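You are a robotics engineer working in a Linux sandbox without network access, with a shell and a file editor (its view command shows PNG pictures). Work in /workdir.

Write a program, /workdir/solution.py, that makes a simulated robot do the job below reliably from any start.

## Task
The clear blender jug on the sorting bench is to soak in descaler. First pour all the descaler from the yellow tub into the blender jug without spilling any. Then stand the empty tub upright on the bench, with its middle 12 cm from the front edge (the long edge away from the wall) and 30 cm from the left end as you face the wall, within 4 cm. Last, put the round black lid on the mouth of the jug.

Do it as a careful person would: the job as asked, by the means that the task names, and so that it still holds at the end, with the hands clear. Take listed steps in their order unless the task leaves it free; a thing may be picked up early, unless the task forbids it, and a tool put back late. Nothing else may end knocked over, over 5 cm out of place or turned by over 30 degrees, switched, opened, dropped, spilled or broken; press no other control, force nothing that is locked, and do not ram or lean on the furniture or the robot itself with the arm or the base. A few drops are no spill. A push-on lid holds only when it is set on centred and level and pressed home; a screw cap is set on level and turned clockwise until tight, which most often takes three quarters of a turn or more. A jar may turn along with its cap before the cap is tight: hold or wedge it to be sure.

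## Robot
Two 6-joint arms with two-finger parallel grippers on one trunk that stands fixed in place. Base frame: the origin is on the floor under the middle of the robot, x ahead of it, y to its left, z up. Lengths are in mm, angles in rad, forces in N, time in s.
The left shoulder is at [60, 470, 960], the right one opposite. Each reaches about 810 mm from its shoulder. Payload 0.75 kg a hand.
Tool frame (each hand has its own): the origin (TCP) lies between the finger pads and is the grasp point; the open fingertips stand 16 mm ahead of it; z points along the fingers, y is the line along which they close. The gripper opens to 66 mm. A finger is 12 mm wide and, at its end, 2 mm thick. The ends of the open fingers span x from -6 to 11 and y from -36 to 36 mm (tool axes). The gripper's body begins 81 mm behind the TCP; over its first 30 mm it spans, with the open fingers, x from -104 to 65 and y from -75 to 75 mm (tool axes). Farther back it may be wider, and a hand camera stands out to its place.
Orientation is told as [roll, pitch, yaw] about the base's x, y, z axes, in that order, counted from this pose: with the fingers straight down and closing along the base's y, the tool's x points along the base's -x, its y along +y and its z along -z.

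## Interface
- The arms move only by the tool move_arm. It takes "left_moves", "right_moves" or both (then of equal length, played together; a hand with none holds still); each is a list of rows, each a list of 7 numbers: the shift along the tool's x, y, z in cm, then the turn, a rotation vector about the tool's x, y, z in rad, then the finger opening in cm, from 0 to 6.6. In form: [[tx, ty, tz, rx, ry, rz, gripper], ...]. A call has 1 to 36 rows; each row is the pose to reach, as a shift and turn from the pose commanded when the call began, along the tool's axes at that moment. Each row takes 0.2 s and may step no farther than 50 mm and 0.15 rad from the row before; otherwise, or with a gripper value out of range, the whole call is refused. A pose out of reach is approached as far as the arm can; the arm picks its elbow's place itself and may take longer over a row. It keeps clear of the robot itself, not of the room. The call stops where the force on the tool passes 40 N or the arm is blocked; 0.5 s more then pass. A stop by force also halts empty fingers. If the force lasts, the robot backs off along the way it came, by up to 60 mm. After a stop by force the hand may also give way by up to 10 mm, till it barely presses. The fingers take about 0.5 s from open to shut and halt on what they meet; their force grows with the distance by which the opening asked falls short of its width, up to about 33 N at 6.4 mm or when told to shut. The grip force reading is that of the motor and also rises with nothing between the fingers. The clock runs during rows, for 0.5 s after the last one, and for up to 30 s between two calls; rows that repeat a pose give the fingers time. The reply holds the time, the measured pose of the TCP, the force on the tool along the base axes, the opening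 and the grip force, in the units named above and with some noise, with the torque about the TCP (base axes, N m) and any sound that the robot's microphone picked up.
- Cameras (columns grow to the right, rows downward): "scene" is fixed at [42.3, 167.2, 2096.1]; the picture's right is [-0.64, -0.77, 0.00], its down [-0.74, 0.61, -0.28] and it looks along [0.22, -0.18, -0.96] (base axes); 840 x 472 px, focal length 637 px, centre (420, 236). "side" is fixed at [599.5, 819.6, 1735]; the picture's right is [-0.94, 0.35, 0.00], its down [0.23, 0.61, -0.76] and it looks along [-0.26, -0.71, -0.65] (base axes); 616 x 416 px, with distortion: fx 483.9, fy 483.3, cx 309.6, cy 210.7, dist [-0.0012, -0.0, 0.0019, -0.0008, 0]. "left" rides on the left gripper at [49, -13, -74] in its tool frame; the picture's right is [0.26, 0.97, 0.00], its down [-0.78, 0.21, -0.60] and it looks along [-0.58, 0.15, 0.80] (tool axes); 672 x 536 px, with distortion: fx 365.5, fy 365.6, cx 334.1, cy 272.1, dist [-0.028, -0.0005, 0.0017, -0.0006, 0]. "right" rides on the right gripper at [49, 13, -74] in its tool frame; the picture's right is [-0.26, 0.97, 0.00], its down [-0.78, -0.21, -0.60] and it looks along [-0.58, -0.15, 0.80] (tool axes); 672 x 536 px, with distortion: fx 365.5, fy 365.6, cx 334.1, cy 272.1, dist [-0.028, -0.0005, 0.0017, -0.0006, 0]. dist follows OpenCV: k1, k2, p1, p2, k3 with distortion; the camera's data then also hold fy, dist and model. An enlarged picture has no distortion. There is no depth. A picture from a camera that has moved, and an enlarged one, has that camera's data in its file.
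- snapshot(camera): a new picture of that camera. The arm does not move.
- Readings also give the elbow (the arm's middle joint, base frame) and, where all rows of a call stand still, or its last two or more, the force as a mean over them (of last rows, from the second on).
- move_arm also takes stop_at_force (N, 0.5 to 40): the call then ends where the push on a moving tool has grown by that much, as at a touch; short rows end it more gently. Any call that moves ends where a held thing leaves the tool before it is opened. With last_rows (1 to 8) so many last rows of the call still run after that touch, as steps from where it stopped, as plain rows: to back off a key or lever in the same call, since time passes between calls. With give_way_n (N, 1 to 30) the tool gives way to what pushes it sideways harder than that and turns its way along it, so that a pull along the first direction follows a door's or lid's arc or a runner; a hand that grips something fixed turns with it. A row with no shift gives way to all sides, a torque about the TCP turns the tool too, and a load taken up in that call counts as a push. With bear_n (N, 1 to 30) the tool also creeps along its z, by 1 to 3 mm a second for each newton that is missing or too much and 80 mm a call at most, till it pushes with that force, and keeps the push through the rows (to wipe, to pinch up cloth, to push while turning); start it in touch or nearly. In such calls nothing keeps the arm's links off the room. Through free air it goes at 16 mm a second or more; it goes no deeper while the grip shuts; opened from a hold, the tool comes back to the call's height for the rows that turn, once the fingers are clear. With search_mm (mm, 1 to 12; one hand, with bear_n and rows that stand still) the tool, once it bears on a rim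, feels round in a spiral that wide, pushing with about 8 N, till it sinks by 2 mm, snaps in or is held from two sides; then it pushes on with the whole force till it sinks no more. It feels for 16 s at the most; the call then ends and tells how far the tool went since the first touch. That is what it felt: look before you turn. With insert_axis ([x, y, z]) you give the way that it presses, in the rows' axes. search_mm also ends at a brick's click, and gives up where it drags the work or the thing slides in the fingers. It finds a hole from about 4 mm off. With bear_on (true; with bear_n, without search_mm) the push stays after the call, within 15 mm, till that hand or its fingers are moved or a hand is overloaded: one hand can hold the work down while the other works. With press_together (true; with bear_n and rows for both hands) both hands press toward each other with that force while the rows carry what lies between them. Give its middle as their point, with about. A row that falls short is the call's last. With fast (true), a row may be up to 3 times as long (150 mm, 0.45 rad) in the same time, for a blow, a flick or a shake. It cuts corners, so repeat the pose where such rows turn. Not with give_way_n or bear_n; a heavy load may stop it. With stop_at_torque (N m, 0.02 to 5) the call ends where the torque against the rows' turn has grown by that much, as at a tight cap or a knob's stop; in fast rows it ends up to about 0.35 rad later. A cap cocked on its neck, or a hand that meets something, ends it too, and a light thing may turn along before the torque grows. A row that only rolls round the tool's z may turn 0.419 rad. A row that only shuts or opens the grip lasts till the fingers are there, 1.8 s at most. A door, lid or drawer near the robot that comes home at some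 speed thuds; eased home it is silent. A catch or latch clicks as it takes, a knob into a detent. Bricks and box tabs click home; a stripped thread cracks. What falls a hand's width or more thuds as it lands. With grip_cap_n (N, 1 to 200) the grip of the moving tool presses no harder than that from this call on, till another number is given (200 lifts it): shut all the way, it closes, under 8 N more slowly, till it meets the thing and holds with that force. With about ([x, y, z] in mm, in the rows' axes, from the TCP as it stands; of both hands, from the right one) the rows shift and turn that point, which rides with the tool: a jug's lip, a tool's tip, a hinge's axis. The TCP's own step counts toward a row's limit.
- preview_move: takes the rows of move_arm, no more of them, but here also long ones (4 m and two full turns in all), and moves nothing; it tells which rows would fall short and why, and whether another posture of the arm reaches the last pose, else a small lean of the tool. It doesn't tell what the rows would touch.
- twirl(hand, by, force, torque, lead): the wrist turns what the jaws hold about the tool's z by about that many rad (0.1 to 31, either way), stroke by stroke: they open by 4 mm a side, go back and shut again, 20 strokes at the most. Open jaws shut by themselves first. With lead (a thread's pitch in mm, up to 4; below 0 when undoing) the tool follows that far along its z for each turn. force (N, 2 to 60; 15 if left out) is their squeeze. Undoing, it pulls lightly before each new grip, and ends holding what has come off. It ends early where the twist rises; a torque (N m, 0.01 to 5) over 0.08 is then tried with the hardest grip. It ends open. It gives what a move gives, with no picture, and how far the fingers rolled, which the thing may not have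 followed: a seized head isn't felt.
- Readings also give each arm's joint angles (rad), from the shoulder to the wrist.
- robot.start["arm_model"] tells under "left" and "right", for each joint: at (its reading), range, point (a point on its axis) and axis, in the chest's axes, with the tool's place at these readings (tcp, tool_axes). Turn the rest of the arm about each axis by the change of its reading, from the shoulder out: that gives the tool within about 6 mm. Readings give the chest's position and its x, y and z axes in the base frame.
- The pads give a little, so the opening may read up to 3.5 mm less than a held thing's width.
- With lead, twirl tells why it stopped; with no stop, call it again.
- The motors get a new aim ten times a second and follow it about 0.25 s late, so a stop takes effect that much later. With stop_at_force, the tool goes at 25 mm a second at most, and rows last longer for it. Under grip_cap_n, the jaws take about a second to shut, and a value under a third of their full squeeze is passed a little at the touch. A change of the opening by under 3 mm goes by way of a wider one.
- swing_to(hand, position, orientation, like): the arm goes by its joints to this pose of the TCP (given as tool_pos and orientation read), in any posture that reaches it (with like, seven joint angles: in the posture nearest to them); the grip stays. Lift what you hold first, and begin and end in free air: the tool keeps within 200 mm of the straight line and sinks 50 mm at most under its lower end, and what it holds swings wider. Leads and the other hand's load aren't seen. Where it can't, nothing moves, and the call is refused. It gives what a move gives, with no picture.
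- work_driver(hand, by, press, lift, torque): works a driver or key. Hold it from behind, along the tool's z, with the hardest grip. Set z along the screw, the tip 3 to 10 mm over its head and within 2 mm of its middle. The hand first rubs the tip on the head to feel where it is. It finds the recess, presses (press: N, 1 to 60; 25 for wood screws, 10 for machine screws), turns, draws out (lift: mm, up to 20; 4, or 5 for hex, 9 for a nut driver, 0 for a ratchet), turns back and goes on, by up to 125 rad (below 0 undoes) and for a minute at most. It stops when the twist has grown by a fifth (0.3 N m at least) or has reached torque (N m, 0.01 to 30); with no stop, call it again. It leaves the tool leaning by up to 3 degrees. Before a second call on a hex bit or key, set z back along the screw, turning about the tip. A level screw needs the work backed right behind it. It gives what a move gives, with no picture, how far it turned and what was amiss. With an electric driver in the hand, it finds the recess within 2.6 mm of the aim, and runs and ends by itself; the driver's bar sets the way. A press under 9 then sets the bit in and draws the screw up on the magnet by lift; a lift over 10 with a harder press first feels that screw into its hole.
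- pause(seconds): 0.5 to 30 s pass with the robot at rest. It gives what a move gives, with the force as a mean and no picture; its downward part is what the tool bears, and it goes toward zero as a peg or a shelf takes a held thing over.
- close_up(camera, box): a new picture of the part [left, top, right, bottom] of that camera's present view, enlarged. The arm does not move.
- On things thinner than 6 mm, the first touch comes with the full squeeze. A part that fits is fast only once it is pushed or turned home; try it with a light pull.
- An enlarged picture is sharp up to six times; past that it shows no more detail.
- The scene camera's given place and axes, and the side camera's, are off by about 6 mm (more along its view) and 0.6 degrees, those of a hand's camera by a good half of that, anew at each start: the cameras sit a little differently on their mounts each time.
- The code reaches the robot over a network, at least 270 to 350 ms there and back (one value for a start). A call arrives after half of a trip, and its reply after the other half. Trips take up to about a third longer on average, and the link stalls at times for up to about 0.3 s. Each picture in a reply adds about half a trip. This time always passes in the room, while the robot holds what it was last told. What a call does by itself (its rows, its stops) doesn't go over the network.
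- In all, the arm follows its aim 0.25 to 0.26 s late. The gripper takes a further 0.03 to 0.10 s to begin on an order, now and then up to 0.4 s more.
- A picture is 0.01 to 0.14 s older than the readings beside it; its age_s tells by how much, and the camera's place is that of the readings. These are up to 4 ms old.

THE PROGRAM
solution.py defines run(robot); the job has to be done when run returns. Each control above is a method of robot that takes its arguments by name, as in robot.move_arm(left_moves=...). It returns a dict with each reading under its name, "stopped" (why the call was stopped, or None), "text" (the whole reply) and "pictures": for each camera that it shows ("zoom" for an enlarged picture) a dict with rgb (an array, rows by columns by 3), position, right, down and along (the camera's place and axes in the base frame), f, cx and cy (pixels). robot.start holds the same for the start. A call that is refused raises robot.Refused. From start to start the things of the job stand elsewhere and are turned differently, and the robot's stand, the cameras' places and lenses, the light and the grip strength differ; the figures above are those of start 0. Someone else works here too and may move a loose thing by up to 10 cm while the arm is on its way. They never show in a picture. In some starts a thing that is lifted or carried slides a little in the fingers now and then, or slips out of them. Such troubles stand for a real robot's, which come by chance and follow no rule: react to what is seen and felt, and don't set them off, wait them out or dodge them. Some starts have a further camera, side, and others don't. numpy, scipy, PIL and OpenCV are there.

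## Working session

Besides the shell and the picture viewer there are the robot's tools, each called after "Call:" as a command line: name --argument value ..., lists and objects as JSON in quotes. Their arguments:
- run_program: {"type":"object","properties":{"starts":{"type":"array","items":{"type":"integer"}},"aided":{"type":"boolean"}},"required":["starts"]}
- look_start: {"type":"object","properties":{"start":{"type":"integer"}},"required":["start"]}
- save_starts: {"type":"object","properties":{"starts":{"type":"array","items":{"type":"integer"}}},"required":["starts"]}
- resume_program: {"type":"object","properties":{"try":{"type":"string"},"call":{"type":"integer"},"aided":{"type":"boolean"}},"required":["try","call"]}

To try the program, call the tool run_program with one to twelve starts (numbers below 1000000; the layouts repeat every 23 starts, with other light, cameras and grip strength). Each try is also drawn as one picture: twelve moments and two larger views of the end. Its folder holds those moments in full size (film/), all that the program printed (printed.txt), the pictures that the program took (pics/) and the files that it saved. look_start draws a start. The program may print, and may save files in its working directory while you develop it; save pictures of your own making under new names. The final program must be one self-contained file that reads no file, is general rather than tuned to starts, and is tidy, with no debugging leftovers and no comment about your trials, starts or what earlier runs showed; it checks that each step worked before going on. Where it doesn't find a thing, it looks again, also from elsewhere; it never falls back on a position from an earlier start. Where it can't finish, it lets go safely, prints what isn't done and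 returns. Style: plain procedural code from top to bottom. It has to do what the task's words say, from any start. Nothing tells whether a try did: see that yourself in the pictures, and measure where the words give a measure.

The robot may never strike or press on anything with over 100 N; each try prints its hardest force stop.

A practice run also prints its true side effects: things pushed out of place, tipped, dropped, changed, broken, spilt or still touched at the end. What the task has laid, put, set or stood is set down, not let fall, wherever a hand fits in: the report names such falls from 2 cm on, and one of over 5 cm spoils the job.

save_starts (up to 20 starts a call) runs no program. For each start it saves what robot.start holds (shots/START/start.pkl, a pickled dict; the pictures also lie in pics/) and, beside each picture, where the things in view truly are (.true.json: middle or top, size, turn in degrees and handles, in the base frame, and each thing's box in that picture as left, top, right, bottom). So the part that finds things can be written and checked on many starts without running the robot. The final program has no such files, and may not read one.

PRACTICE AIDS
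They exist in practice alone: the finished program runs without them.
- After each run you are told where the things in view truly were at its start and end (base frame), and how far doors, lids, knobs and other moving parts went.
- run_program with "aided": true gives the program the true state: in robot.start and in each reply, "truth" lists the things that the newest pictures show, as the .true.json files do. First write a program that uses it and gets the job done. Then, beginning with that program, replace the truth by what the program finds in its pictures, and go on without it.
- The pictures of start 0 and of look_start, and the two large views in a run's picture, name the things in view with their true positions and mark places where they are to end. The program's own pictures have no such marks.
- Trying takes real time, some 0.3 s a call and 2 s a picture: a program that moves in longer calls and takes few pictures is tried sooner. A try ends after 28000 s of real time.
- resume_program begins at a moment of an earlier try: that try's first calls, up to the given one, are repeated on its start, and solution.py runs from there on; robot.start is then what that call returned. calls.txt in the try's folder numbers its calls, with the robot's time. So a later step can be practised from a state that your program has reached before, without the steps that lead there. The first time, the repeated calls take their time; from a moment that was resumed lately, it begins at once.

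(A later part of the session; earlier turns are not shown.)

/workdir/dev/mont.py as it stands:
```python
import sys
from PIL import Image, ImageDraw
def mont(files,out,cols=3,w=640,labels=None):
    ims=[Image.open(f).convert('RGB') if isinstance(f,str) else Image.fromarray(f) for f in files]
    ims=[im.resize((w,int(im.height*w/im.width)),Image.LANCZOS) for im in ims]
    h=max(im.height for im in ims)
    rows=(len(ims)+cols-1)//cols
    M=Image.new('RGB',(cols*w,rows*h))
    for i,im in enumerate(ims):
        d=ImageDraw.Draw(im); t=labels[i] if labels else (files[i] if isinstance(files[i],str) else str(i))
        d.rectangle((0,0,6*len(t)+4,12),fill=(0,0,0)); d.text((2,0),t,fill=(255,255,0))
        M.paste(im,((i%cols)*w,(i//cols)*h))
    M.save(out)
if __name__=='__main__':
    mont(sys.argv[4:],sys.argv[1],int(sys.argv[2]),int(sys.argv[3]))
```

```bash
cd /workdir; cat src/d_move.py src/e_look.py
```

```text
# ---------------------------------------------------------------- moving

def tool_pose(state, hand):
    reading = state['reading']
    R = Rotation.from_euler('xyz', reading[hand + '_orientation']).as_matrix() * [-1, 1, -1]
    return np.array(reading[hand + '_tool_pos']), R


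def joints(state, hand):
    return solve(hand, tool_pose(state, hand))[0]


def take_in(state, reading):
    state['reading'] = reading
    for hand in HANDS:
        state['world'][hand] = arm_balls(hand, joints(state, hand), hand_balls(hand, reading[hand + '_gripper_width']))


def play(state, hand, poses):
    """One call that takes the tool through the poses, counted from where it is read to be."""
    p, R = compose(inverse(tool_pose(state, hand)), poses)
    rows = np.c_[p / 10, Rotation.from_matrix(R).as_rotvec(), np.full(len(p), state['opening'][hand] / 10)]
    try:
        take_in(state, state['robot'].move_arm(**{hand + '_moves': rows.tolist()}))
    except state['robot'].Refused as refusal:
        raise Trouble(f'a move was refused: {refusal}')
    if state['reading']['stopped']:
        raise Trouble(f"the {hand} arm stopped: {state['reading']['stopped']}")


def nudge(state, hand, by, rows=1):
    p, R = tool_pose(state, hand)
    play(state, hand, (p + np.outer(np.arange(1, rows + 1) / rows, by), np.array([R] * rows)))


def follow(state, hand, path, stride):
    """Move along a path of tool poses by at most stride a row, easing in and out of every call."""
    turns = Rotation.from_matrix(path[1])
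    steps = np.maximum(np.linalg.norm(np.diff(path[0], axis=0), axis=1), 280 * (turns[:-1].inv() * turns[1:]).magnitude())
    gone = np.r_[0, np.cumsum(steps + 1e-3)]
    calls = int(np.ceil(1.5 * gone[-1] / stride / 36))
    t = np.linspace(0, 1, max(int(np.ceil(1.5 * gone[-1] / stride / calls)), 3) + 1)
    for call in range(calls):
        s = (call + t * t * (3 - 2 * t)) / calls * gone[-1]
        p = np.stack([np.interp(s, gone, axis) for axis in path[0].T], -1)
        R = Slerp(gone, turns)(np.minimum(s, gone[-1])).as_matrix()
        now = tool_pose(state, hand)
        fading = 1 - t[:, None]
        p, R = p + fading * (now[0] - p[0]), rotation(fading * Rotation.from_matrix(now[1] @ R[0].T).as_rotvec()) @ R
        play(state, hand, (p[1:], R[1:]))


def go_straight(state, hand, goal, stride=12, within=np.inf):
    """Move the tool straight to a pose, and correct until it is read to be within that distance of it."""
    for _ in range(8):
        now = tool_pose(state, hand)
        follow(state, hand, (np.array([now[0], goal[0]]), np.array([now[1], goal[1]])), stride)
        if np.linalg.norm(tool_pose(state, hand)[0] - goal[0]) < within:
            break


def rise(state, hand, by, stride=8):
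    """Go straight up. This also takes up the joints' friction, so that the hand does not sag under its next path."""
    goal = shifted(tool_pose(state, hand), by * UP)
    if solve(hand, goal)[1] > 0:
        go_straight(state, hand, goal, stride, within=max(by / 4, 4))


def travel(state, hand, goal):
    """Take an empty hand to a tool pose by a clear route."""
    path = route(hand, joints(state, hand), solve(hand, goal)[0], hand_balls(hand, OPEN['lid']), state['world'])
    if path is None:
        raise Trouble(f'the {hand} arm finds no clear route')
    follow(state, hand, path, 32)
    go_straight(state, hand, goal, within=10)


def back_off(state, hand):
    """Draw an open hand back from the thing between its fingers, as far as the arm comfortably goes."""
    rise(state, hand, 8)
    ways = backed_off(tool_pose(state, hand), np.arange(10, APPROACH + 1, 10)[:, None])
    reach = np.cumprod(solve(hand, ways)[1] > 0).sum()
    if reach:
        go_straight(state, hand, (ways[0][reach - 1], ways[1]))


def go_home(state):
    for hand in HANDS:
        if np.abs(joints(state, hand) - HOME).max() > .15:
            travel(state, hand, forward(hand, HOME)[0])


def lower(state, hand, most):
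    """Go down in short steps, by at most this much, until the hand stops following; tells whether it did."""
    heights, started = [tool_pose(state, hand)[0][2]], False
    while heights[0] - heights[-1] < most:
        nudge(state, hand, -2.5 * UP)
        heights.append(tool_pose(state, hand)[0][2])
        if len(heights) > 3:
            if heights[-4] - heights[-1] < 3.5 and (started or len(heights) > 14):
                return True
            started = started or heights[-4] - heights[-1] > 5
    return False


# ---------------------------------------------------------------- looking

def scene_eye(state):
    return state['scene']['position'] + state['scene_shift']


def scene_picture(state):
    return dict(state['robot'].snapshot(camera='scene')['pictures']['scene'], position=scene_eye(state))


def zoom_on(state, point, radius):
    """An enlarged picture from the scene camera of what lies within radius of a point."""
    scene = dict(state['scene'], position=scene_eye(state))
    size = np.array(scene['rgb'].shape[1::-1])
    half = size * min(radius * scene['f'] / np.linalg.norm(point - scene['position']) / size[1], .5)
    middle = np.clip(project(scene, point), half, size - half)
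    reply = state['robot'].close_up(camera='scene', box=np.r_[middle - half, middle + half].tolist())
    return dict(reply['pictures']['zoom'], position=scene['position'])


def hand_picture(state, hand):
    return state['robot'].snapshot(camera=hand)['pictures'][hand]


def arms_in_the_way(state, margin=15):
    centres, radii = (np.concatenate(parts) for parts in zip(*(state['world'][hand] for hand in HANDS)))
    return centres, radii + margin


def with_load(balls, name, pose):
    """The balls, and one more round the tub or the lid in a pose."""
    height, radius = (TUB_HEIGHT, 90) if name == 'tub' else (LID_HEIGHT, 80)
    return np.r_[balls[0], [pose[0] + height / 2 * pose[1][:, 2]]], np.r_[balls[1], radius]


def close_look(state, name, pose, shift, lean=EXACT):
    """The pose in which the scene camera shows the tub or the lid near the given one, or None."""
    pic = zoom_on(state, pose[0] + 30 * pose[1][:, 2], 125)
    return match(pic, name, pose, arms_in_the_way(state), shift, (lean, lean, .06 if name == 'tub' else EXACT))


def look_at_jug(state, jug, balls, shift):
    """The pose in which the scene camera shows the jug's cone or rim near the given one, or None."""
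    pic = zoom_on(state, jug[0] + 130 * UP, 140)
    cone = match(pic, 'cone', jug, balls, (shift, shift, EXACT))
    if share_in_view(pic['position'], 'rim', cone or jug, balls) < .4:
        return cone
    return match(pic, 'rim', cone or jug, balls, (3, 3, EXACT)) or cone


def views(state):
    """Pictures of the bench: twice from the scene camera, then from each hand, held high over it."""
    for _ in range(2):
        yield scene_picture(state)
    for hand, side in zip(HANDS, (1, -1)):
        home = forward(hand, HOME)[0]
        go_straight(state, hand, (np.array([260., side * 230, 1230]), turn(2, -side * .7) @ home[1]), 25)
        pic = hand_picture(state, hand)
        go_straight(state, hand, home, 25)
        yield pic


def search(state, pic, found):
    """Add what a picture shows to the things found so far."""
    balls, level = arms_in_the_way(state), (15, 15, EXACT)
    if 'tub' not in found and (tub := find_tub(pic)):
        found['tub'] = close_look(state, 'tub', tub, level) or tub
    if 'tub' not in found and 'bench' not in found:
        return
    wood = wood_tone(pic, found.get('tub', found.get('bench'))[0])
    if 'bench' not in found and (bench := find_bench(pic, wood)):
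        found['bench'] = bench
    if 'bench' not in found:
        return
    if 'jug' not in found and (jug := find_jug(pic, found['bench'], balls)) and (jug := look_at_jug(state, jug, balls, 15)):
        found['jug'] = on_bench(jug[0], handle_yaw(pic, jug))
    if 'lid' not in found and (lid := find_lid(pic, found['bench'], wood, balls)):
        found['lid'] = close_look(state, 'lid', lid, level) or lid
    things = [found[name] for name in ('tub', 'jug', 'lid') if name in found]
    if 'scale' not in found and (scale := find_scale(pic, found['bench'], wood, balls, things)):
        found['scale'] = scale


def survey(state, names):
    """Find the named things anew, with the arms out of the way."""
    go_home(state)
    found = {name: pose for name, pose in state['world'].items() if name in THINGS and name not in names}
    for pic in views(state):
        search(state, pic, found)
        if len(found) == len(THINGS):
            state['world'].update(found)
            return
    raise Trouble('cannot find the ' + ' and the '.join(name for name in THINGS if name not in found))


def sight(state, hand, name, pose, shift, lean):
    """The pose in which a hand's camera shows the tub or the lid near the given one, or None."""
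    fingers = finger_balls(state['reading'][hand + '_gripper_width'])
    balls = place(tool_pose(state, hand), fingers[:, :3]), fingers[:, 3] + 2
    return match(hand_picture(state, hand), name, pose, balls, shift, (lean, lean, lean if name == 'tub' else EXACT))
```

```bash
cd /workdir; cat src/f_job.py; cat dev/harness.py dev/build.py dev/dbg.py
```

```text
# ---------------------------------------------------------------- picking up, carrying and setting down

def held_grip(state):
    """The tool's pose, as it is read, in the frame of the held thing."""
    held = state['held']
    return inverse(compose((np.zeros(3), held['bias']), held['seen']))


def held_pose(state):
    return compose(tool_pose(state, state['held']['hand']), inverse(held_grip(state)))


def gripping(state, hand, name):
    low, high = (1, 8) if name == 'tub' else (42, 56)
    return low < state['reading'][hand + '_gripper_width'] < high


def set_fingers(state, hand, opening):
    state['opening'][hand] = opening
    nudge(state, hand, np.zeros(3), 4)


def check_hold(state):
    """Make sure that the thing is still in the hand, and note how far it has slid between the fingers."""
    held = state['held']
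    hand, name = held['hand'], held['name']
    if not gripping(state, hand, name):
        raise Trouble(f'the {name} has slipped from the fingers')
    pic, (p, R) = hand_picture(state, hand), tool_pose(state, hand)
    pic = dict(pic, position=(pic['position'] - p) @ R, **{axis: pic[axis] @ R for axis in ('right', 'down', 'along')})
    fingers = finger_balls(WIDTH[name])
    for shift, lean in ((2, .03), (7, .12)):
        seen = match(pic, name, held['seen'], (fingers[:, :3], fingers[:, 3] + 2), (shift, .5, shift), (.01, lean, .01))
        if seen:
            held['seen'] = seen
            return
    print('NO HOLD FIT')


def align_scene(state, shift):
    """Shift all that the scene camera tells so that it agrees with the arm about the held thing; tells whether it could."""
    pose, name = held_pose(state), state['held']['name']
    seen = close_look(state, name, pose, (shift, shift, 1), .04)
    if seen:
        middle = np.array([[0, 0, TUB_HEIGHT / 2 if name == 'tub' else LID_HEIGHT / 2]])
        by = (place(pose, middle) - place(seen, middle))[0] * (1 - UP)
        state['scene_shift'] = state['scene_shift'] + by
        state['world'].update({thing: shifted(state['world'][thing], by) for thing in THINGS})
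    return seen is not None


def pick_up(state, name, hand, grip, pose):
    """Grip a thing that stands in a pose, guided by the hand's camera, and lift it."""
    state['opening'][hand] = OPEN[name]
    travel(state, hand, backed_off(compose(pose, grip), APPROACH))
    if share_in_view(scene_eye(state), name, pose, arms_in_the_way(state)) > .4:
        there = close_look(state, name, pose, (5, 5, EXACT))
        if there is None or np.linalg.norm(there[0] - pose[0]) > 10:
            raise Trouble(f'the {name} is no longer where it was')
    seen = sight(state, hand, name, pose, 15, .06)
    for short in (55, 25):
        if seen:
            go_straight(state, hand, backed_off(compose(seen, grip), short), within=5)
            seen = sight(state, hand, name, seen, 3, .02)
        if not seen:
            raise Trouble(f'the {hand} camera does not show the {name} where it should be')
    go_straight(state, hand, backed_off(compose(seen, grip), 6), 8, within=4)
    seen = sight(state, hand, name, seen, 2, .015) or seen
    go_straight(state, hand, compose(seen, grip), 8, within=2.5)
    set_fingers(state, hand, 0.)
    seen = sight(state, hand, name, seen, 3, .02) or seen
    tool = tool_pose(state, hand)
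    state['held'] = {'hand': hand, 'name': name, 'seen': compose(inverse(tool), seen),
                     'bias': tool[1].T @ levelling(seen[1]) @ tool[1]}
    if not gripping(state, hand, name):
        raise Trouble(f'the fingers missed the {name}')
    rise(state, hand, LIFT)
    check_hold(state)
    align_scene(state, 12)


def carry(state, goal):
    """Take the held thing to a pose by a clear route, keeping it level."""
    hand, name, grip = state['held']['hand'], state['held']['name'], held_grip(state)
    rise(state, hand, 6)
    q, slack = solve(hand, compose(goal, grip))
    path = slack > 0 and route(hand, joints(state, hand), q, laden_balls(hand, name, grip), state['world'], (name,), inverse(grip))
    if not path:
        raise Trouble(f'there is no clear route for the {name}')
    follow(state, hand, path, 18)
    check_hold(state)


def bring(state, goal, stride=10, within=np.inf):
    """Take the held thing straight to a pose."""
    go_straight(state, state['held']['hand'], compose(goal, held_grip(state)), stride, within)


def let_go(state):
    hand, name = state['held']['hand'], state['held']['name']
    if gripping(state, hand, name):
        state['world'][name] = held_pose(state)
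    state['held'] = None
    set_fingers(state, hand, OPEN[name])
    back_off(state, hand)


def put_down(state, rest):
    """Stand the held thing on the bench in the pose rest."""
    carry(state, shifted(rest, LIFT * UP))
    bring(state, shifted(rest, 18 * UP), within=4)
    if not lower(state, state['held']['hand'], 40):
        raise Trouble(f"the {state['held']['name']} does not come to rest on the bench")
    let_go(state)


def take(state, name, find_uses):
    """Pick a thing up with a grip that suits its use, after shifting it on the bench if it stands badly for that."""
    world = state['world']
    uses = find_uses()
    plan = choose(name, uses, world)
    if plan is None or plan[0] < .55:
        detour = choose(name, detour_uses(name, uses, world), world)
        if detour and (plan is None or detour[0] > plan[0] + .2):
            pick_up(state, name, *detour[1:4])
            put_down(state, shifted(detour[4], -LIFT * UP))
            survey(state, LOOSE)
            plan = choose(name, find_uses(), world)
    if plan is None:
        raise Trouble(f'the {name} is out of reach')
    pick_up(state, name, *plan[1:4])


def jug_share(state, balls):
    return np.mean([share_in_view(scene_eye(state), part, state['world']['jug'], balls) for part in ('cone', 'rim')])


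def lookout_near(state, goal):
    """A pose for the held thing near goal in which it and the arm hide little of the jug from the scene camera."""
    hand, name, grip = state['held']['hand'], state['held']['name'], held_grip(state)
    offsets = np.concatenate([np.zeros((1, 3))] + [r * turn(2, YAWS[::3])[:, :, 0] for r in (50, 90, 130, 170)])
    poses = goal[0] + offsets, np.array([goal[1]] * len(offsets))
    q, rating = ease(hand, compose(poses, grip), laden_balls(hand, name, grip), state['world'], (name,))
    merit = np.full(len(q), -1.)
    for k in np.nonzero((rating > .3) & (np.abs(q - q[0]).max(1) < 1))[0]:
        centres, radii = arm_balls(hand, q[k], hand_balls(hand, WIDTH[name]))
        share = jug_share(state, with_load((centres, radii + 15), name, one_of(poses, k)))
        merit[k] = min(share, .8) - np.linalg.norm(offsets[k]) / 800
    return one_of(poses, merit.argmax())


def jug_has_stayed(state):
    """Look at the jug past the held thing and note where it is; tells whether that is about where it was."""
    world, before = state['world'], state['world']['jug']
    balls = with_load(arms_in_the_way(state), state['held']['name'], held_pose(state))
    if jug_share(state, balls) < .25:
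        return True
    jug = look_at_jug(state, before, balls, 5)
    if jug is None:
        pic = scene_picture(state)
        jug = find_jug(pic, world['bench'], balls)
        jug = jug and look_at_jug(state, jug, balls, 12)
        if jug is None:
            raise Trouble('the jug is no longer where it was')
        jug = on_bench(jug[0], handle_yaw(pic, jug))
    world['jug'] = jug
    return np.linalg.norm(jug[0] - before[0]) < 12


# ---------------------------------------------------------------- the job

def tip(state, spout, headings, first, last, stride):
    """Tilt the held tub over the jug from one angle to another."""
    tilts = np.linspace(first, last, 40)
    poses = pour_pose(state['world']['jug'], spout, np.interp(tilts, POUR_TILTS, headings), tilts)
    follow(state, state['held']['hand'], compose(poses, held_grip(state)), stride)


def aim_tub(state):
    """Bring the tub over the jug and tilt it to just short of pouring; gives the spout and headings, or None."""
    rating, spout, headings = best_pour(state['held']['hand'], held_grip(state), state['world'])
    if rating < .05:
        raise Trouble('this grip does not reach the jug')
    carry(state, lookout_near(state, pour_pose(state['world']['jug'], spout, headings[0], POUR_TILTS[0])))
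    align_scene(state, 10)
    if not jug_has_stayed(state):
        return None
    bring(state, pour_pose(state['world']['jug'], spout, headings[0], POUR_TILTS[0]), within=6)
    tip(state, spout, headings, POUR_TILTS[0], BRINK, 12)
    check_hold(state)
    align_scene(state, 8)
    if not jug_has_stayed(state):
        return None
    bring(state, pour_pose(state['world']['jug'], spout, np.interp(BRINK, POUR_TILTS, headings), BRINK), within=4)
    return spout, headings


def pour_descaler(state):
    survey(state, LOOSE)
    take(state, 'tub', lambda: pouring_uses(state['world']))
    aim = aim_tub(state) or aim_tub(state) or aim_tub(state)
    if aim is None:
        raise Trouble('the jug does not stay in place')
    tip(state, *aim, BRINK, POUR_TILTS[-1], 7)
    take_in(state, state['robot'].pause(seconds=4))
    tip(state, *aim, POUR_TILTS[-1], POUR_TILTS[0], 20)
    check_hold(state)


def tub_on_spot(world):
    spot = place(world['bench'], TUB_SPOT[None])[0]
    return np.linalg.norm((world['tub'][0] - spot)[:2]) < 30


def stand_tub(state):
    world = state['world']
    if not state['held']:
        survey(state, ('tub',))
        if tub_on_spot(world):
            return
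        take(state, 'tub', lambda: resting_uses('tub', lambda hand, grip: rest_on_spot(hand, grip, world)))
    rating, rest = rest_on_spot(state['held']['hand'], held_grip(state), world)
    if rating < 0:
        raise Trouble('this grip does not reach the spot for the tub')
    put_down(state, rest)
    survey(state, ('tub',))
    if not tub_on_spot(world):
        raise Trouble('the tub stands off its spot')


def aim_lid(state):
    """Bring the lid to hover level over the middle of the jug's mouth; tells whether the jug has stayed meanwhile."""
    world = state['world']
    rating, (seat, R) = rest_on_jug(state['held']['hand'], held_grip(state), world, scene_eye(state))
    if rating < .05:
        raise Trouble('this grip does not reach the jug')
    carry(state, lookout_near(state, (seat + (LIFT + 5) * UP, R)))
    if not jug_has_stayed(state):
        return False
    bring(state, (seat_of(world['jug']) + (LIFT + 3) * UP, R), within=4)
    check_hold(state)
    for shift, height in ((8, 25), (4, 20), (3, 18), (3, 17)):
        if not align_scene(state, shift):
            raise Trouble('the scene camera does not show the lid over the jug')
        if height < 20 and np.linalg.norm((held_pose(state)[0] - world['jug'][0])[:2]) < 1.5:
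            break
        bring(state, (seat_of(world['jug']) + height * UP, R), 6, within=1.5)
    return True


def cover_jug(state):
    world = state['world']
    if world['lid'][0][2] < BENCH_Z + 100:
        survey(state, ('jug', 'lid'))
    take(state, 'lid', lambda: resting_uses('lid', lambda hand, grip: rest_on_jug(hand, grip, world, scene_eye(state))))
    world['lid'] = on_bench(world['lid'][0])
    if not (aim_lid(state) or aim_lid(state) or aim_lid(state)):
        raise Trouble('the jug does not stay in place')
    if not lower(state, state['held']['hand'], 35):
        raise Trouble('the lid does not come to rest on the jug')
    let_go(state)
    go_home(state)
    seat = seat_of(world['jug'])
    lid = close_look(state, 'lid', (seat, np.eye(3)), (5, 5, EXACT), .05)
    world['lid'] = lid or on_bench(seat)
    if lid is None or np.linalg.norm(lid[0] - seat) > 5 or tilt_of(lid[1]) > .07:
        raise Trouble('the lid does not sit in the mouth of the jug')


def clear_away(state):
    """Stand whatever is held on the bench, open the hands and take them home."""
    held, world = state['held'], state['world']
    if held and gripping(state, held['hand'], held['name']):
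        spots = bench_spots(world)
        costs = np.linalg.norm(spots - world[held['name']][0], axis=1) / 1000
        rating, rest = best_rest(held['hand'], held['name'], held_grip(state), spots, costs, world)
        if rating < 0:
            raise Trouble(f"there is no room to set the {held['name']} down")
        put_down(state, rest)
    elif held:
        let_go(state)
    for hand in HANDS:
        if len(world) > len(HANDS) and clearance(hand, joints(state, hand), finger_balls(0), world) < 15:
            back_off(state, hand)
    go_home(state)


def run(robot):
    state = {'robot': robot, 'world': {}, 'held': None, 'opening': dict.fromkeys(HANDS, OPEN['lid']),
             'scene': robot.start['pictures']['scene'], 'scene_shift': np.zeros(3)}
    take_in(state, robot.start)
    steps = [('pour the descaler into the jug', pour_descaler), ('stand the tub on its spot', stand_tub),
             ('put the lid on the jug', cover_jug), ('leave the tub on its spot', stand_tub)]
    troubles, tidy = 0, True
    while (steps or not tidy) and troubles < 12:
        try:
            if not tidy:
                clear_away(state)
                tidy = True
            if troubles > 7:
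                break
            steps[0][1](state)
            steps.pop(0)
        except Trouble as trouble:
            print(f'Trouble: {trouble}.')
            troubles, tidy = troubles + 1, False
    for what, _ in steps:
        print(f'Not done: {what}.')
"""Runs main.run with a log of what it believes, beside the truth where the run is aided. The truth is never used."""
import sys,time; sys.path.insert(0,'/workdir/dev')
import numpy as np, cv2, main as M
from PIL import Image
from scipy.spatial.transform import Rotation
np.set_printoptions(precision=1,suppress=True,linewidth=220)
NAMES={'flat cell tub':'tub','blender jug':'jug','blender lid':'lid'}
LOG=open('log.txt','w'); T={}; N=[0,0]; S=[None]; AIM=[None]
def log(*a): print(*a,file=LOG,flush=True)
def rv(R): return np.degrees(Rotation.from_matrix(R).as_rotvec())
class Spy:
    def __init__(s,r): s.r=r; s.start=r.start; s.Refused=r.Refused; s.note(r.start)
    def note(s,rep):
        for t in rep.get('truth') or []:
            if t['name'] in NAMES: T[NAMES[t['name']]]=(N[0],t)
    def __getattr__(s,k):
        def f(**kw):
            N[0]+=1; rep=getattr(s.r,k)(**kw); s.note(rep)
            if k=='move_arm':
                h=[x for x in kw if 'moves' in x][0][:-6]; rows=np.array(kw[h+'_moves'])
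                log(f'   #{N[0]} {h} n{len(rows)} t{rep["time_s"]}',np.array(rep[h+'_tool_pos']),'miss',np.array(rep[h+'_tool_pos'])-AIM[0][0][-1],'%.1f'%np.linalg.norm(rv(M.tool_pose({'reading':rep},h)[1]@AIM[0][1][-1].T)),'F',np.array(rep[h+'_wrist_force']),'w',rep[h+'_gripper_width'],rep[h+'_finger_force'],rep['stopped'] or '',*[v for k2,v in rep.items() if 'sound' in k2 or 'hear' in k2])
            return rep
        return f
def true(name):
    if name not in T or T[name][0]<N[0]-1: return ''
    t=T[name][1]; c=np.array(t['centre'])
    if name=='jug': a=np.radians(t['yaw']); c=c-25*np.array([np.cos(a),np.sin(a),0])
    return f"TRUE {c} yaw {t['yaw']} tilt {t['tilt']}"
def centre(name,pose): return pose[0]+pose[1][:,2]*{'tub':40,'lid':19.5}.get(name,103)
def wrap(name,after=None,before=None):
    f=getattr(M,name)
    def g(*a,**k):
        if before: before(*a,**k)
        r=f(*a,**k)
        if after: after(r,*a,**k)
        return r
    setattr(M,name,g)
def on_fit(r,pic,pose,outline,step,balls,shift,lean):
    name=outline.__name__[:-8]; N[1]+=1
    X,uv,_=M.outline_in_view(pic,r[0],outline,balls)
    im=((pic['rgb']/255.)**.75*255).astype(np.uint8)
    for u in uv[::2]: cv2.circle(im,(int(u[0]*8-4),int(u[1]*8-4)),10,(255,0,0),-1,cv2.LINE_AA,3)
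    Image.fromarray(im).save(f'fit{N[0]:03d}_{name}.jpg',quality=85)
    log(f' fit #{N[0]} {name} {"hand" if "dist" in pic else "scene"} q {r[1]:.2f} n {len(X)} d',centre(name,r[0])-centre(name,pose),rv(r[0][1]@pose[1].T),'at',centre(name,r[0]),'tilt %.1f'%np.degrees(M.tilt_of(r[0][1])),true({'cone':'jug','rim':'jug'}.get(name,name)))
def on_held(tag):
    def f(r,state,*a):
        if state['held']:
            n=state['held']['name']; p=M.held_pose(state)
            log(f'{tag}: held {n}',centre(n,p),'tilt %.1f'%np.degrees(M.tilt_of(p[1])),true(n),'bias',rv(state['held']['bias']),'shift',state['scene_shift'])
    return f
def on_choose(r,name,uses,world):
    log('choose',name,len(uses),None if r is None else (round(float(r[0]),2),r[1],r[2][0],'lean %.0f'%np.degrees(np.pi-M.tilt_of(r[2][1])),'up' if r[2][1][2,0]>0 else 'dn',r[4][0]))
def on_survey(r,state,names):
    for n in M.THINGS: log('survey',n,state['world'][n][0],'yaw %.0f'%rv(state['world'][n][1])[2],true(n))
wrap('play',before=lambda st,h,p: AIM.__setitem__(0,p)); wrap('fit',on_fit); wrap('choose',on_choose); wrap('survey',on_survey)
for n in ('check_hold','align_scene'): wrap(n,on_held(n))
for n in ('pick_up','carry','put_down','lower','let_go','aim_tub','aim_lid','tip','go_home','clear_away','jug_has_stayed','pour_descaler','stand_tub','cover_jug'):
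    wrap(n,before=lambda *a,n=n,**k: log(f'== {n} #{N[0]}'))
wrap('lower',lambda r,state,*a: (S[0].snapshot(camera='scene') if 'truth' in S[0].start else 0,on_held(f'lowered {r}')(r,state)))
def run(robot):
    t=time.time(); S[0]=Spy(robot); M.print=lambda *a: (print(*a),log('PRINT',*a))
    M.run(S[0]); print('real %.0f s, calls %d'%(time.time()-t,N[0]))
import glob
open('/workdir/dev/main.py','w').write(''.join(open(f).read() for f in sorted(glob.glob('/workdir/src/*.py'))).rstrip()+'\n')
import sys; sys.path.insert(0,'/workdir/dev')
from main import *
from util import loadpic,truth
from mont import mont
np.set_printoptions(precision=1,suppress=True,linewidth=200)
NOB=(np.zeros((0,3)),np.zeros(0))
def draw(pic,pose,outline,balls,im=None,col=(255,0,0),gain=.7):
    if im is None: im=((pic['rgb']/255.)**gain*255).astype(np.uint8)
    X,uv,a=outline_in_view(pic,pose,outline,balls)
    for u in uv: cv2.circle(im,(int(u[0]*8-4),int(u[1]*8-4)),8,col,-1,cv2.LINE_AA,3)
    return im
def tool_of(pic,h):
    s=1 if h=='left' else -1
    C=np.array([[.26*s,.97,0],[-.78,.21*s,-.6],[-.58,.15*s,.8]]); u,_,v=np.linalg.svd(C);C=u@v
    R=np.array([pic['right'],pic['down'],pic['along']]).T@C
    return pic['position']-R@[49,-13*s,-74],R
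def rv(R): return np.degrees(Rotation.from_matrix(R).as_rotvec())
```

```bash
cd /workdir; ls runs; cat runs/013_start2/printed.txt | head -30; head -80 runs/013_start2/log.txt
```

```text
003_start0
004_start0
005_start0
006_start0
007_start0
008_start0
009_start0
010_start0
011_start1
011_start10
011_start11
011_start12
011_start2
011_start3
011_start4
011_start5
011_start6
011_start7
011_start8
011_start9
012_start0
013_start1
013_start2
013_start3
013_start6
Trouble: the right camera does not show the tub where it should be.
Trouble: the right camera does not show the tub where it should be.
Trouble: the right camera does not show the tub where it should be.
Trouble: the right camera does not show the tub where it should be.
Trouble: the right camera does not show the tub where it should be.
Trouble: the right camera does not show the tub where it should be.
Trouble: the right camera does not show the tub where it should be.
Trouble: the right camera does not show the tub where it should be.
Not done: pour the descaler into the jug.
Not done: stand the tub on its spot.
Not done: put the lid on the jug.
Not done: leave the tub on its spot.
real 595 s, calls 161
== pour_descaler #0
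== go_home #0
 fit #2 tub scene q 0.82 n 289 d [-3.4 -0.5  0. ] [ 0.  -0.  -3.4] at [ 478.2 -201.   900. ] tilt 0.0 TRUE [ 476. -200.  900.] yaw 0.0 tilt 0
 fit #3 cone scene q 1.00 n 71 d [-1.5 -4.5  0. ] [ 0. -0. -0.] at [436.5  13.5 963. ] tilt 0.0 TRUE [435.   16.7 963. ] yaw -56.0 tilt 0
 fit #3 rim scene q 1.00 n 112 d [-0.7  0.5 -0. ] [ 0. -0. -0.] at [435.8  14.  963. ] tilt 0.0 TRUE [435.   16.7 963. ] yaw -56.0 tilt 0
 fit #4 lid scene q 0.72 n 229 d [ 4.2  0.3 -0. ] [-0.  0. -0.] at [ 654.2 -109.7  879.5] tilt 0.0 TRUE [ 653. -109.  879.] yaw 173.0 tilt 0
survey bench [ 532. -268.  860.] yaw 0 
survey scale [ 430. -442.  860.] yaw 0 
survey tub [ 478.2 -201.   860. ] yaw 1 TRUE [ 476. -200.  900.] yaw 0.0 tilt 0
survey jug [435.8  14.  860. ] yaw -54 TRUE [435.   16.7 963. ] yaw -56.0 tilt 0
survey lid [ 654.2 -109.7  860. ] yaw -0 TRUE [ 653. -109.  879.] yaw 173.0 tilt 0
choose tub 66 (0.62, 'right', array([ 0. , 48.6, 65. ]), 'lean 60', 'dn', array([ 339.2,   43.1, 1101.5]))
== pick_up #4
   #5 right n24 t23.8 [ 403.7 -155.2  994.1] miss [ 1.6 -2.1  3.6] 0.7 F [0.6 2.1 5.8] w 39.9 0.1 
   #6 right n3 t25.2 [ 402.2 -153.2  990.7] miss [ 0.1 -0.1  0.2] 0.3 F [ 0.1 -2.1  3.1] w 39.9 0.1 
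 fit #7 tub scene q 0.81 n 271 d [-0. -0.  0.] [ 0. -0.  0.] at [ 478.2 -201.   900. ] tilt 0.0 TRUE [ 476. -200.  900.] yaw 0.0 tilt 0
 fit #8 tub hand q 0.72 n 221 d [-10.1   4.    0.9] [-3.   0.5 -1.8] at [ 468.1 -197.   900.9] tilt 3.0 TRUE [ 476. -200.  900.] yaw 0.0 tilt 0
   #9 right n6 t28.6 [ 424.6 -143.7  953.9] miss [-3.5  1.3 -5.7] 1.0 F [ -7.2 -14.    0.5] w 39.9 0.0 
   #10 right n3 t30.0 [ 427.9 -145.9  956.7] miss [-0.2 -0.9 -2.9] 0.3 F [ -6.4 -11.8   0.8] w 39.9 0.0 
 fit #11 tub hand q 0.83 n 179 d [-0.6 -0.9  0.4] [1.5 0.2 2.3] at [ 467.5 -198.   901.3] tilt 1.6 TRUE [ 476. -200.  900.] yaw 0.0 tilt 0
   #12 right n4 t32.2 [ 450.4 -147.2  949.2] miss [2.3 1.6 7.6] 0.9 F [-0.8  2.8  6. ] w 39.9 0.0 
   #13 right n3 t33.7 [ 449.2 -147.5  943.2] miss [1.1 1.3 1.6] 0.2 F [1.  2.6 4.4] w 39.9 0.1 
 fit #14 tub hand q 0.36 n 106 d [-0.1 -0.6 -1.3] [-0.1  0.   0.1] at [ 467.4 -198.6  900.1] tilt 1.7 TRUE [ 476. -200.  900.] yaw 0.0 tilt 0
PRINT Trouble: the right camera does not show the tub where it should be.
== clear_away #14
   #15 right n3 t35.7 [ 447.8 -149.   939.9] miss [ -1.4  -1.5 -11.3] 1.3 F [-0.4  0.  -1.1] w 39.9 0.1 
   #16 right n3 t37.1 [ 447.8 -149.1  940.1] miss [ -1.4  -1.6 -11.1] 1.3 F [ 5.1  6.1 -7.5] w 39.9 0.1 
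   #17 right n3 t38.5 [ 449.7 -148.4  948.4] miss [ 0.5 -0.9 -2.8] 0.6 F [ 0.8 -1.3 -8.8] w 39.9 0.1 
   #18 right n13 t41.9 [ 375.7 -146.6 1022.8] miss [0.9 1.7 8.1] 1.4 F [ 8.2 13.7 -2.6] w 39.9 0.0 
== go_home #18
   #19 right n22 t47.6 [ 301.3 -476.3 1151.6] miss [ 0.8 -6.3 -6.5] 1.6 F [ 1.5  0.9 -8.7] w 39.9 0.1 
   #20 right n3 t49.1 [ 300.  -470.  1159.1] miss [-0.5  0.   1. ] 0.5 F [ 1.4 -0.3 -8.3] w 39.9 0.1 
== pour_descaler #20
== go_home #20
 fit #22 tub scene q 0.82 n 289 d [-3.6 -0.5  0. ] [ 0.  -0.  -3.4] at [ 478.2 -201.   900. ] tilt 0.0 TRUE [ 476. -200.  900.] yaw 0.0 tilt 0
 fit #23 cone scene q 1.00 n 71 d [-1.5 -4.5  0. ] [ 0. -0. -0.] at [436.5  13.5 963. ] tilt 0.0 TRUE [435.   16.7 963. ] yaw -56.0 tilt 0
 fit #23 rim scene q 0.96 n 112 d [-0.6  0.5 -0. ] [ 0. -0. -0.] at [435.8  14.  963. ] tilt 0.0 TRUE [435.   16.7 963. ] yaw -56.0 tilt 0
 fit #24 lid scene q 0.71 n 229 d [ 4.3 -3.7 -0. ] [-0.  0. -0.] at [ 654.3 -109.7  879.5] tilt 0.0 TRUE [ 653. -109.  879.] yaw 173.0 tilt 0
survey bench [ 532. -268.  860.] yaw 0 
survey scale [ 430. -442.  860.] yaw 0 
survey tub [ 478.2 -201.   860. ] yaw 1 TRUE [ 476. -200.  900.] yaw 0.0 tilt 0
survey jug [435.8  14.  860. ] yaw -54 TRUE [435.   16.7 963. ] yaw -56.0 tilt 0
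survey lid [ 654.3 -109.7  860. ] yaw -0 TRUE [ 653. -109.  879.] yaw 173.0 tilt 0
choose tub 66 (0.62, 'right', array([ 0. , 48.6, 65. ]), 'lean 60', 'dn', array([ 339.2,   43.1, 1101.5]))
== pick_up #24
   #25 right n24 t65.6 [ 406.9 -154.4 1001.6] miss [ 4.7 -1.3 11.1] 1.8 F [2.  2.3 5.9] w 39.9 0.1 
   #26 right n3 t67.0 [ 402.5 -153.1  991.8] miss [ 0.3 -0.   1.3] 0.4 F [1.8 2.  6.4] w 39.9 0.1 
 fit #27 tub scene q 0.82 n 271 d [-0. -0.  0.] [ 0.  -0.   0.1] at [ 478.2 -201.   900. ] tilt 0.0 TRUE [ 476. -200.  900.] yaw 0.0 tilt 0
 fit #28 tub hand q 0.73 n 222 d [-7.9  4.   0.2] [-2.9  0.2 -1.9] at [ 470.3 -197.   900.2] tilt 2.9 TRUE [ 476. -200.  900.] yaw 0.0 tilt 0
   #29 right n6 t70.6 [ 423.9 -147.4  952.2] miss [-6.3 -2.5 -6.6] 1.0 F [ -8.1 -12.3   2.3] w 39.9 0.0 
   #30 right n3 t72.0 [ 431.3 -143.1  958.6] miss [ 1.1  1.8 -0.2] 0.3 F [ -8.7 -13.7   0.5] w 39.9 0.1 
 fit #31 tub hand q 0.84 n 178 d [-1.5 -1.5  0.8] [1.4 0.4 2.6] at [ 468.8 -198.5  901. ] tilt 1.6 TRUE [ 476. -200.  900.] yaw 0.0 tilt 0
   #32 right n4 t74.3 [ 451.8 -145.8  947.6] miss [2.6 3.5 6.3] 1.0 F [0.6 3.5 6.1] w 39.9 0.1 
   #33 right n3 t75.7 [ 449.3 -150.2  939. ] miss [ 0.1 -0.9 -2.3] 0.1 F [1.6 4.1 3.6] w 39.9 0.0 
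 fit #34 tub hand q 0.27 n 111 d [ 0.2 -0.2 -0.7] [-0.3 -0.2  0.1] at [ 468.9 -198.7  900.3] tilt 1.9 TRUE [ 476. -200.  900.] yaw 0.0 tilt 0
PRINT Trouble: the right camera does not show the tub where it should be.
== clear_away #34
   #35 right n3 t77.8 [ 448.6 -151.2  937.2] miss [-0.7 -1.  -9.8] 1.5 F [ 2.3  2.8 -3.4] w 39.9 0.1 
   #36 right n3 t79.2 [ 448.3 -152.2  937.1] miss [-1.  -2.  -9.9] 1.6 F [-1.  -0.1 -7.1] w 39.9 0.6 
   #37 right n3 t80.7 [ 449.5 -151.7  945.1] miss [ 0.2 -1.5 -1.9] 0.4 F [ 0.8  0.3 -8.8] w 39.9 0.1 
   #38 right n13 t84.1 [ 375.9 -149.  1017. ] miss [1.2 3.  5.5] 1.3 F [ 7.  11.2 -3.7] w 39.9 0.0 
== go_home #38
   #39 right n22 t89.6 [ 301.9 -476.9 1153.6] miss [ 1.4 -6.9 -4.5] 1.6 F [ 1.9  0.8 -9.7] w 39.9 0.1 
   #40 right n3 t91.0 [ 299.5 -470.8 1158.1] miss [-1.  -0.8 -0. ] 0.5 F [ 1.5 -1.  -8.8] w 39.9 0.1 
== pour_descaler #40
== go_home #40
 fit #42 tub scene q 0.82 n 289 d [-3.9 -0.4  0. ] [ 0.  -0.  -3.1] at [ 477.7 -201.3  900. ] tilt 0.0 TRUE [ 476. -200.  900.] yaw 0.0 tilt 0
 fit #43 cone scene q 1.00 n 71 d [-1.5 -4.5  0. ] [ 0. -0. -0.] at [436.5  13.5 963. ] tilt 0.0 TRUE [435.   16.7 963. ] yaw -56.0 tilt 0
 fit #43 rim scene q 0.99 n 112 d [-0.7  0.5 -0. ] [ 0. -0. -0.] at [435.8  14.  963. ] tilt 0.0 TRUE [435.   16.7 963. ] yaw -56.0 tilt 0
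 fit #44 lid scene q 0.71 n 229 d [ 4.3  0.4 -0. ] [-0.  0. -0.] at [ 654.3 -109.6  879.5] tilt 0.0 TRUE [ 653. -109.  879.] yaw 173.0 tilt 0
survey bench [ 532. -268.  860.] yaw 0 
survey scale [ 430. -442.  860.] yaw 0 
survey tub [ 477.7 -201.3  860. ] yaw 1 TRUE [ 476. -200.  900.] yaw 0.0 tilt 0
survey jug [435.8  14.  860. ] yaw -54 TRUE [435.   16.7 963. ] yaw -56.0 tilt 0
survey lid [ 654.3 -109.6  860. ] yaw -0 TRUE [ 653. -109.  879.] yaw 173.0 tilt 0
choose tub 66 (0.64, 'right', array([ 0. , 48.6, 65. ]), 'lean 60', 'dn', array([ 339.2,   43.1, 1101.5]))
== pick_up #44
   #45 right n24 t107.2 [ 404.5 -155.8 1002.7] miss [ 3.1 -2.  12.2] 1.6 F [0.2 1.3 6.2] w 39.9 0.0 
   #46 right n3 t108.6 [ 401.4 -152.6  991.3] miss [0.  1.2 0.8] 0.6 F [0.9 1.8 6.5] w 39.9 0.1 
 fit #47 tub scene q 0.81 n 270 d [-0.  -0.1  0. ] [ 0. -0.  0.] at [ 477.7 -201.3  900. ] tilt 0.0 TRUE [ 476. -200.  900.] yaw 0.0 tilt 0
```

```bash
cd /workdir; cat runs/013_start3/printed.txt | head -30; head -90 runs/013_start3/log.txt
```

```text
NO HOLD FIT
Trouble: the right arm stopped: stopped in row 13 (right hand): the force on the tool passed its limit at 40 N (the readings are from after the stop); the commanded pose is now the measured one.
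Trouble: the right arm stopped: stopped in row 3 (right hand): the force on the tool passed its limit at 40 N (the readings are from after the stop); the commanded pose is now the measured one.
Trouble: the right arm stopped: stopped in row 5 (right hand): the force on the tool passed its limit at 40 N (the readings are from after the stop); the commanded pose is now the measured one.
Trouble: the right arm stopped: stopped in row 3 (right hand): the force on the tool passed its limit at 40 N (the readings are from after the stop); the commanded pose is now the measured one.
Trouble: the right arm stopped: stopped in row 5 (right hand): the force on the tool passed its limit at 40 N (the readings are from after the stop); the commanded pose is now the measured one.
Trouble: the right arm stopped: stopped in row 3 (right hand): the force on the tool passed its limit at 40 N (the readings are from after the stop); the commanded pose is now the measured one.
Trouble: the right arm stopped: stopped in row 5 (right hand): the force on the tool passed its limit at 40 N (the readings are from after the stop); the commanded pose is now the measured one.
Trouble: the right arm stopped: stopped in row 10 (right hand): the force on the tool passed its limit at 40 N (the readings are from after the stop); the commanded pose is now the measured one.
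Trouble: the right arm stopped: stopped in row 5 (right hand): the force on the tool passed its limit at 40 N (the readings are from after the stop); the commanded pose is now the measured one.
NO HOLD FIT
Not done: pour the descaler into the jug.
Not done: stand the tub on its spot.
Not done: put the lid on the jug.
Not done: leave the tub on its spot.
real 404 s, calls 69
== pour_descaler #0
== go_home #0
 fit #2 tub scene q 0.57 n 322 d [-0.5  0.5  0. ] [-0.   0.  -0.4] at [528.4 -95.8 900. ] tilt 0.0 TRUE [543. -93. 900.] yaw 0.0 tilt 0
 fit #3 cone scene q 1.00 n 71 d [ 2.6 -0.2  0. ] [-0.  0.  0.] at [377.7  77.5 963. ] tilt 0.0 TRUE [390.   78.4 963. ] yaw -1.0 tilt 0
 fit #3 rim scene q 0.33 n 120 d [ 0.3  0.2 -0. ] [ 0.  0. -0.] at [377.9  77.7 963. ] tilt 0.0 TRUE [390.   78.4 963. ] yaw -1.0 tilt 0
 fit #4 lid scene q 0.62 n 229 d [7.9 1.6 0. ] [-0. -0.  0.] at [701.7 192.5 879.5] tilt 0.0 TRUE [715. 197. 879.] yaw -158.0 tilt 0
survey bench [692.8 -29.7 860. ] yaw 44 
survey scale [ 705.9 -250.6  860. ] yaw 44 
survey tub [528.4 -95.8 860. ] yaw -0 TRUE [543. -93. 900.] yaw 0.0 tilt 0
survey jug [377.7  77.5 860. ] yaw 0 TRUE [390.   78.4 963. ] yaw -1.0 tilt 0
survey lid [701.7 192.5 860. ] yaw 0 TRUE [715. 197. 879.] yaw -158.0 tilt 0
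choose tub 80 (0.89, 'right', array([ 0. , 48.6, 65. ]), 'lean 60', 'dn', array([ 423.1,  -12.7, 1101.5]))
== pick_up #4
   #5 right n24 t25.0 [ 454.1 -145.   994.2] miss [ 1.6 -1.1  3.7] 0.5 F [1.5 2.5 6.4] w 40.0 0.0 
   #6 right n3 t26.4 [ 453.  -144.6  991.7] miss [ 0.5 -0.7  1.2] 0.4 F [0.  1.8 4.5] w 40.0 0.1 
 fit #7 tub scene q 0.57 n 305 d [-0.2 -0.1  0. ] [-0.   0.   0.2] at [528.3 -95.9 900. ] tilt 0.0 TRUE [543. -93. 900.] yaw 0.0 tilt 0
 fit #8 tub hand q 0.95 n 229 d [24.1 13.5 14.9] [-2.2 -3.1  1.6] at [552.5 -82.3 914.9] tilt 3.8 TRUE [543. -93. 900.] yaw 0.0 tilt 0
   #9 right n8 t30.7 [ 503.8 -128.7  967.9] miss [-5.1  1.2 -7.9] 1.0 F [-11.6 -10.5   1.7] w 40.0 0.0 
   #10 right n3 t32.2 [ 508.8 -129.2  972.1] miss [-0.1  0.7 -3.7] 0.7 F [ -9.6 -12.2  -0.5] w 40.0 0.0 
 fit #11 tub hand q 0.84 n 145 d [ 1.8  0.8 -3.8] [ 0.1 -0.2  0.6] at [554.3 -81.5 911.1] tilt 3.9 TRUE [543. -93. 900.] yaw 0.0 tilt 0
   #12 right n4 t34.6 [ 534.6 -130.2  957.1] miss [ 0.  -0.8  3.8] 0.5 F [-12.4 -12.1   2.2] w 40.0 0.1 
 fit #13 tub hand q 0.78 n 122 d [-0.3 -0.2 -1.6] [ 0.   0.3 -0. ] at [554.  -81.7 909.5] tilt 3.6 TRUE [543. -93. 900.] yaw 0.0 tilt 0
   #14 right n5 t37.2 [ 550.  -128.9  940.4] miss [0.6 0.6 0.4] 0.4 F [-13.9 -12.3   3.6] w 40.0 0.1 
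 fit #15 tub hand q 0.41 n 29 d [-1.4  0.5  0.8] [-0.   0.   0.1] at [552.6 -81.2 910.3] tilt 3.6 TRUE [543. -93. 900.] yaw 0.0 tilt 0
   #16 right n3 t39.4 [ 553.7 -129.3  936.4] miss [-0.4  0.1  0.2] 0.3 F [-13.2 -12.2   2.8] w 40.0 0.0 
   #17 right n4 t41.4 [ 554.6 -128.8  936. ] miss [ 0.9  0.5 -0.4] 0.1 F [-12.4 -11.7   1. ] w 2.6 29.7 
 fit #18 tub hand q 0.28 n 28 d [-0.1  0.1 -0.2] [-0.  0. -0.] at [553.9 -81.6 909.3] tilt 3.6 TRUE [543. -92. 900.] yaw 0.0 tilt 0
   #19 right n6 t44.1 [ 555.  -129.7  938.9] miss [  0.4  -0.9 -27.1] 2.8 F [  0.5  -1.9 -11. ] w 2.6 30.3 
   #20 right n6 t46.3 [ 554.6 -129.8  961.2] miss [ 0.  -1.  -4.8] 0.9 F [  4.    2.6 -12.8] w 2.6 30.0 
 fit #21 tub hand q 0.42 n 27 d [-1.4  0.2 -0.7] [-0.1 -0.3  0. ] at [20.3 48.2 11.3] tilt 120.2 TRUE [543. -93. 924.] yaw 0.0 tilt 1
 fit #21 tub hand q 0.52 n 27 d [-1.5  0.1 -0.3] [-0.   0.4 -0. ] at [20.3 48.1 11.7] tilt 119.5 TRUE [543. -93. 924.] yaw 0.0 tilt 1
PRINT NO HOLD FIT
check_hold: held tub [552.6 -82.1 935.9] tilt 0.9 TRUE [543. -93. 924.] yaw 0.0 tilt 1 bias [-1.1  2.9  1.9] shift [0. 0. 0.]
 fit #22 tub scene q 0.60 n 237 d [-24.1  -9.9   0.8] [-2.3 -0.9 -1.4] at [528.5 -92.  936.7] tilt 3.0 TRUE [544. -93. 925.] yaw 0.0 tilt 1
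align_scene: held tub [552.6 -82.1 935.9] tilt 0.9 TRUE [544. -93. 925.] yaw 0.0 tilt 1 bias [-1.1  2.9  1.9] shift [24.1  9.9  0. ]
== aim_tub #22
== carry #22
   #23 right n3 t49.5 [ 553.9 -130.1  965.3] miss [-0.7 -0.3 -1.9] 0.2 F [  2.5  -1.3 -13.2] w 2.6 30.1 
   #24 right n36 t64.4 [ 444.8  -60.  1201.9] miss [ -9.2 -11.3  26.4] 3.0 F [-11.  -10.5  -7.9] w 2.6 29.7 
 fit #25 tub hand q 0.19 n 27 d [ 0.5 -0.1 -0.1] [ 0.   0.1 -0. ] at [22.3 47.9 11.9] tilt 119.7 TRUE [ 413.  -60. 1156.] yaw 74.0 tilt 21
 fit #25 tub hand q 0.60 n 20 d [14.1 -0.   8.1] [ 0.  -1.2 -0. ] at [35.9 47.9 20.2] tilt 121.0 TRUE [ 413.  -60. 1156.] yaw 74.0 tilt 21
check_hold: held tub [ 410.5  -52.  1149.4] tilt 15.9 TRUE [ 413.  -60. 1156.] yaw 74.0 tilt 21 bias [-1.1  2.9  1.9] shift [24.1  9.9  0. ]
 fit #26 tub scene q 0.41 n 231 d [13.   0.8 -2. ] [3.1 1.1 3.2] at [ 423.5  -51.2 1147.4] tilt 13.8 TRUE [ 413.  -60. 1156.] yaw 74.0 tilt 21
align_scene: held tub [ 410.5  -52.  1149.4] tilt 15.9 TRUE [ 413.  -60. 1156.] yaw 74.0 tilt 21 bias [-1.1  2.9  1.9] shift [24.1  9.9  0. ]
== jug_has_stayed #26
 fit #27 cone scene q 0.99 n 71 d [0. 0. 0.] [-0.  0.  0.] at [401.8  87.4 963. ] tilt 0.0 TRUE [390.   78.4 963. ] yaw -1.0 tilt 0
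 fit #27 rim scene q 0.29 n 97 d [ 0.2  0.  -0. ] [ 0.  0. -0.] at [402.   87.4 963. ] tilt 0.0 TRUE [390.   78.4 963. ] yaw -1.0 tilt 0
   #28 right n11 t70.2 [ 478.1   -0.9 1190.8] miss [ 2.   1.  -0.4] 0.5 F [-21.1 -21.4 -19.3] w 2.6 30.3 
== tip #28
   #29 right n13 t74.2 [ 449.3   20.9 1213.9] miss [-1.2  1.4  0.2] 0.6 F [-5.3 -6.7 -7.2] w 2.6 30.1 stopped in row 13 (right hand): the force on the tool passed its limit at 40 N (the readings are from after the stop); the commanded pose is now the measured one
PRINT Trouble: the right arm stopped: stopped in row 13 (right hand): the force on the tool passed its limit at 40 N (the readings are from after the stop); the commanded pose is now the measured one.
== clear_away #29
== put_down #29
== carry #29
   #30 right n3 t76.7 [ 448.5   19.9 1218. ] miss [-0.8 -1.  -1.9] 0.4 F [ 8.  12.2 11. ] w 2.6 29.8 stopped in row 3 (right hand): the force on the tool passed its limit at 40 N (the readings are from after the stop); the commanded pose is now the measured one
PRINT Trouble: the right arm stopped: stopped in row 3 (right hand): the force on the tool passed its limit at 40 N (the readings are from after the stop); the commanded pose is now the measured one.
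== clear_away #30
== put_down #30
== carry #30
   #31 right n3 t78.6 [ 447.9   19.1 1224.7] miss [-0.6 -0.8  0.7] 0.1 F [-19.6 -24.7 -24.7] w 2.6 29.8 
   #32 right n23 t86.0 [ 448.7   16.2 1201.7] miss [-12.4 158.1  63.1] 52.5 F [-16.  -18.  -17.1] w 2.6 30.2 stopped in row 5 (right hand): the force on the tool passed its limit at 40 N (the readings are from after the stop); the commanded pose is now the measured one
PRINT Trouble: the right arm stopped: stopped in row 5 (right hand): the force on the tool passed its limit at 40 N (the readings are from after the stop); the commanded pose is now the measured one.
== clear_away #32
== put_down #32
== carry #32
   #33 right n3 t88.5 [ 449.5   17.  1206.1] miss [ 0.8  0.8 -1.6] 0.0 F [0.3 1.  1.1] w 2.6 29.8 stopped in row 3 (right hand): the force on the tool passed its limit at 40 N (the readings are from after the stop); the commanded pose is now the measured one
PRINT Trouble: the right arm stopped: stopped in row 3 (right hand): the force on the tool passed its limit at 40 N (the readings are from after the stop); the commanded pose is now the measured one.
== clear_away #33
== put_down #33
== carry #33
   #34 right n3 t90.8 [ 449.    15.9 1211.9] miss [-0.5 -1.1 -0.2] 0.1 F [-19.2 -24.7 -23.8] w 2.6 30.5 
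   #35 right n22 t97.5 [ 450.7   12.1 1189.4] miss [ -1.8 163.9  63.1] 48.2 F [-19.  -24.9 -22.6] w 2.6 30.3 stopped in row 5 (right hand): the force on the tool passed its limit at 40 N (the readings are from after the stop); the commanded pose is now the measured one
PRINT Trouble: the right arm stopped: stopped in row 5 (right hand): the force on the tool passed its limit at 40 N (the readings are from after the stop); the commanded pose is now the measured one.
== clear_away #35
== put_down #35
== carry #35
   #36 right n3 t100.0 [ 450.5   13.5 1192.6] miss [-0.2  1.4 -2.8] 0.4 F [ 7.8 11.6 10.1] w 2.6 29.9 stopped in row 3 (right hand): the force on the tool passed its limit at 40 N (the readings are from after the stop); the commanded pose is now the measured one
PRINT Trouble: the right arm stopped: stopped in row 3 (right hand): the force on the tool passed its limit at 40 N (the readings are from after the stop); the commanded pose is now the measured one.
== clear_away #36
== put_down #36
== carry #36
   #37 right n3 t102.0 [ 449.7   11.8 1200.8] miss [-0.8 -1.7  2.2] 0.2 F [-20.5 -24.7 -23.8] w 2.6 29.8 
   #38 right n22 t107.0 [ 451.3    6.6 1179. ] miss [-17.4 151.1  42.3] 49.4 F [-19.5 -25.4 -24.1] w 2.6 30.2 stopped in row 5 (right hand): the force on the tool passed its limit at 40 N (the readings are from after the stop); the commanded pose is now the measured one
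PRINT Trouble: the right arm stopped: stopped in row 5 (right hand): the force on the tool passed its limit at 40 N (the readings are from after the stop); the commanded pose is now the measured one.
== clear_away #38
== put_down #38
== carry #38
   #39 right n3 t108.9 [ 451.6    7.1 1185. ] miss [0.3 0.5 0. ] 0.0 F [-19.4 -25.8 -23.5] w 2.6 30.1 
   #40 right n20 t115.7 [ 461.8  -12.1 1180.4] miss [-71.7  49.3  12.7] 32.2 F [1.6 0.3 1.6] w 2.6 29.1 stopped in row 10 (right hand): the force on the tool passed its limit at 40 N (the readings are from after the stop); the commanded pose is now the measured one
PRINT Trouble: the right arm stopped: stopped in row 10 (right hand): the force on the tool passed its limit at 40 N (the readings are from after the stop); the commanded pose is now the measured one.
```

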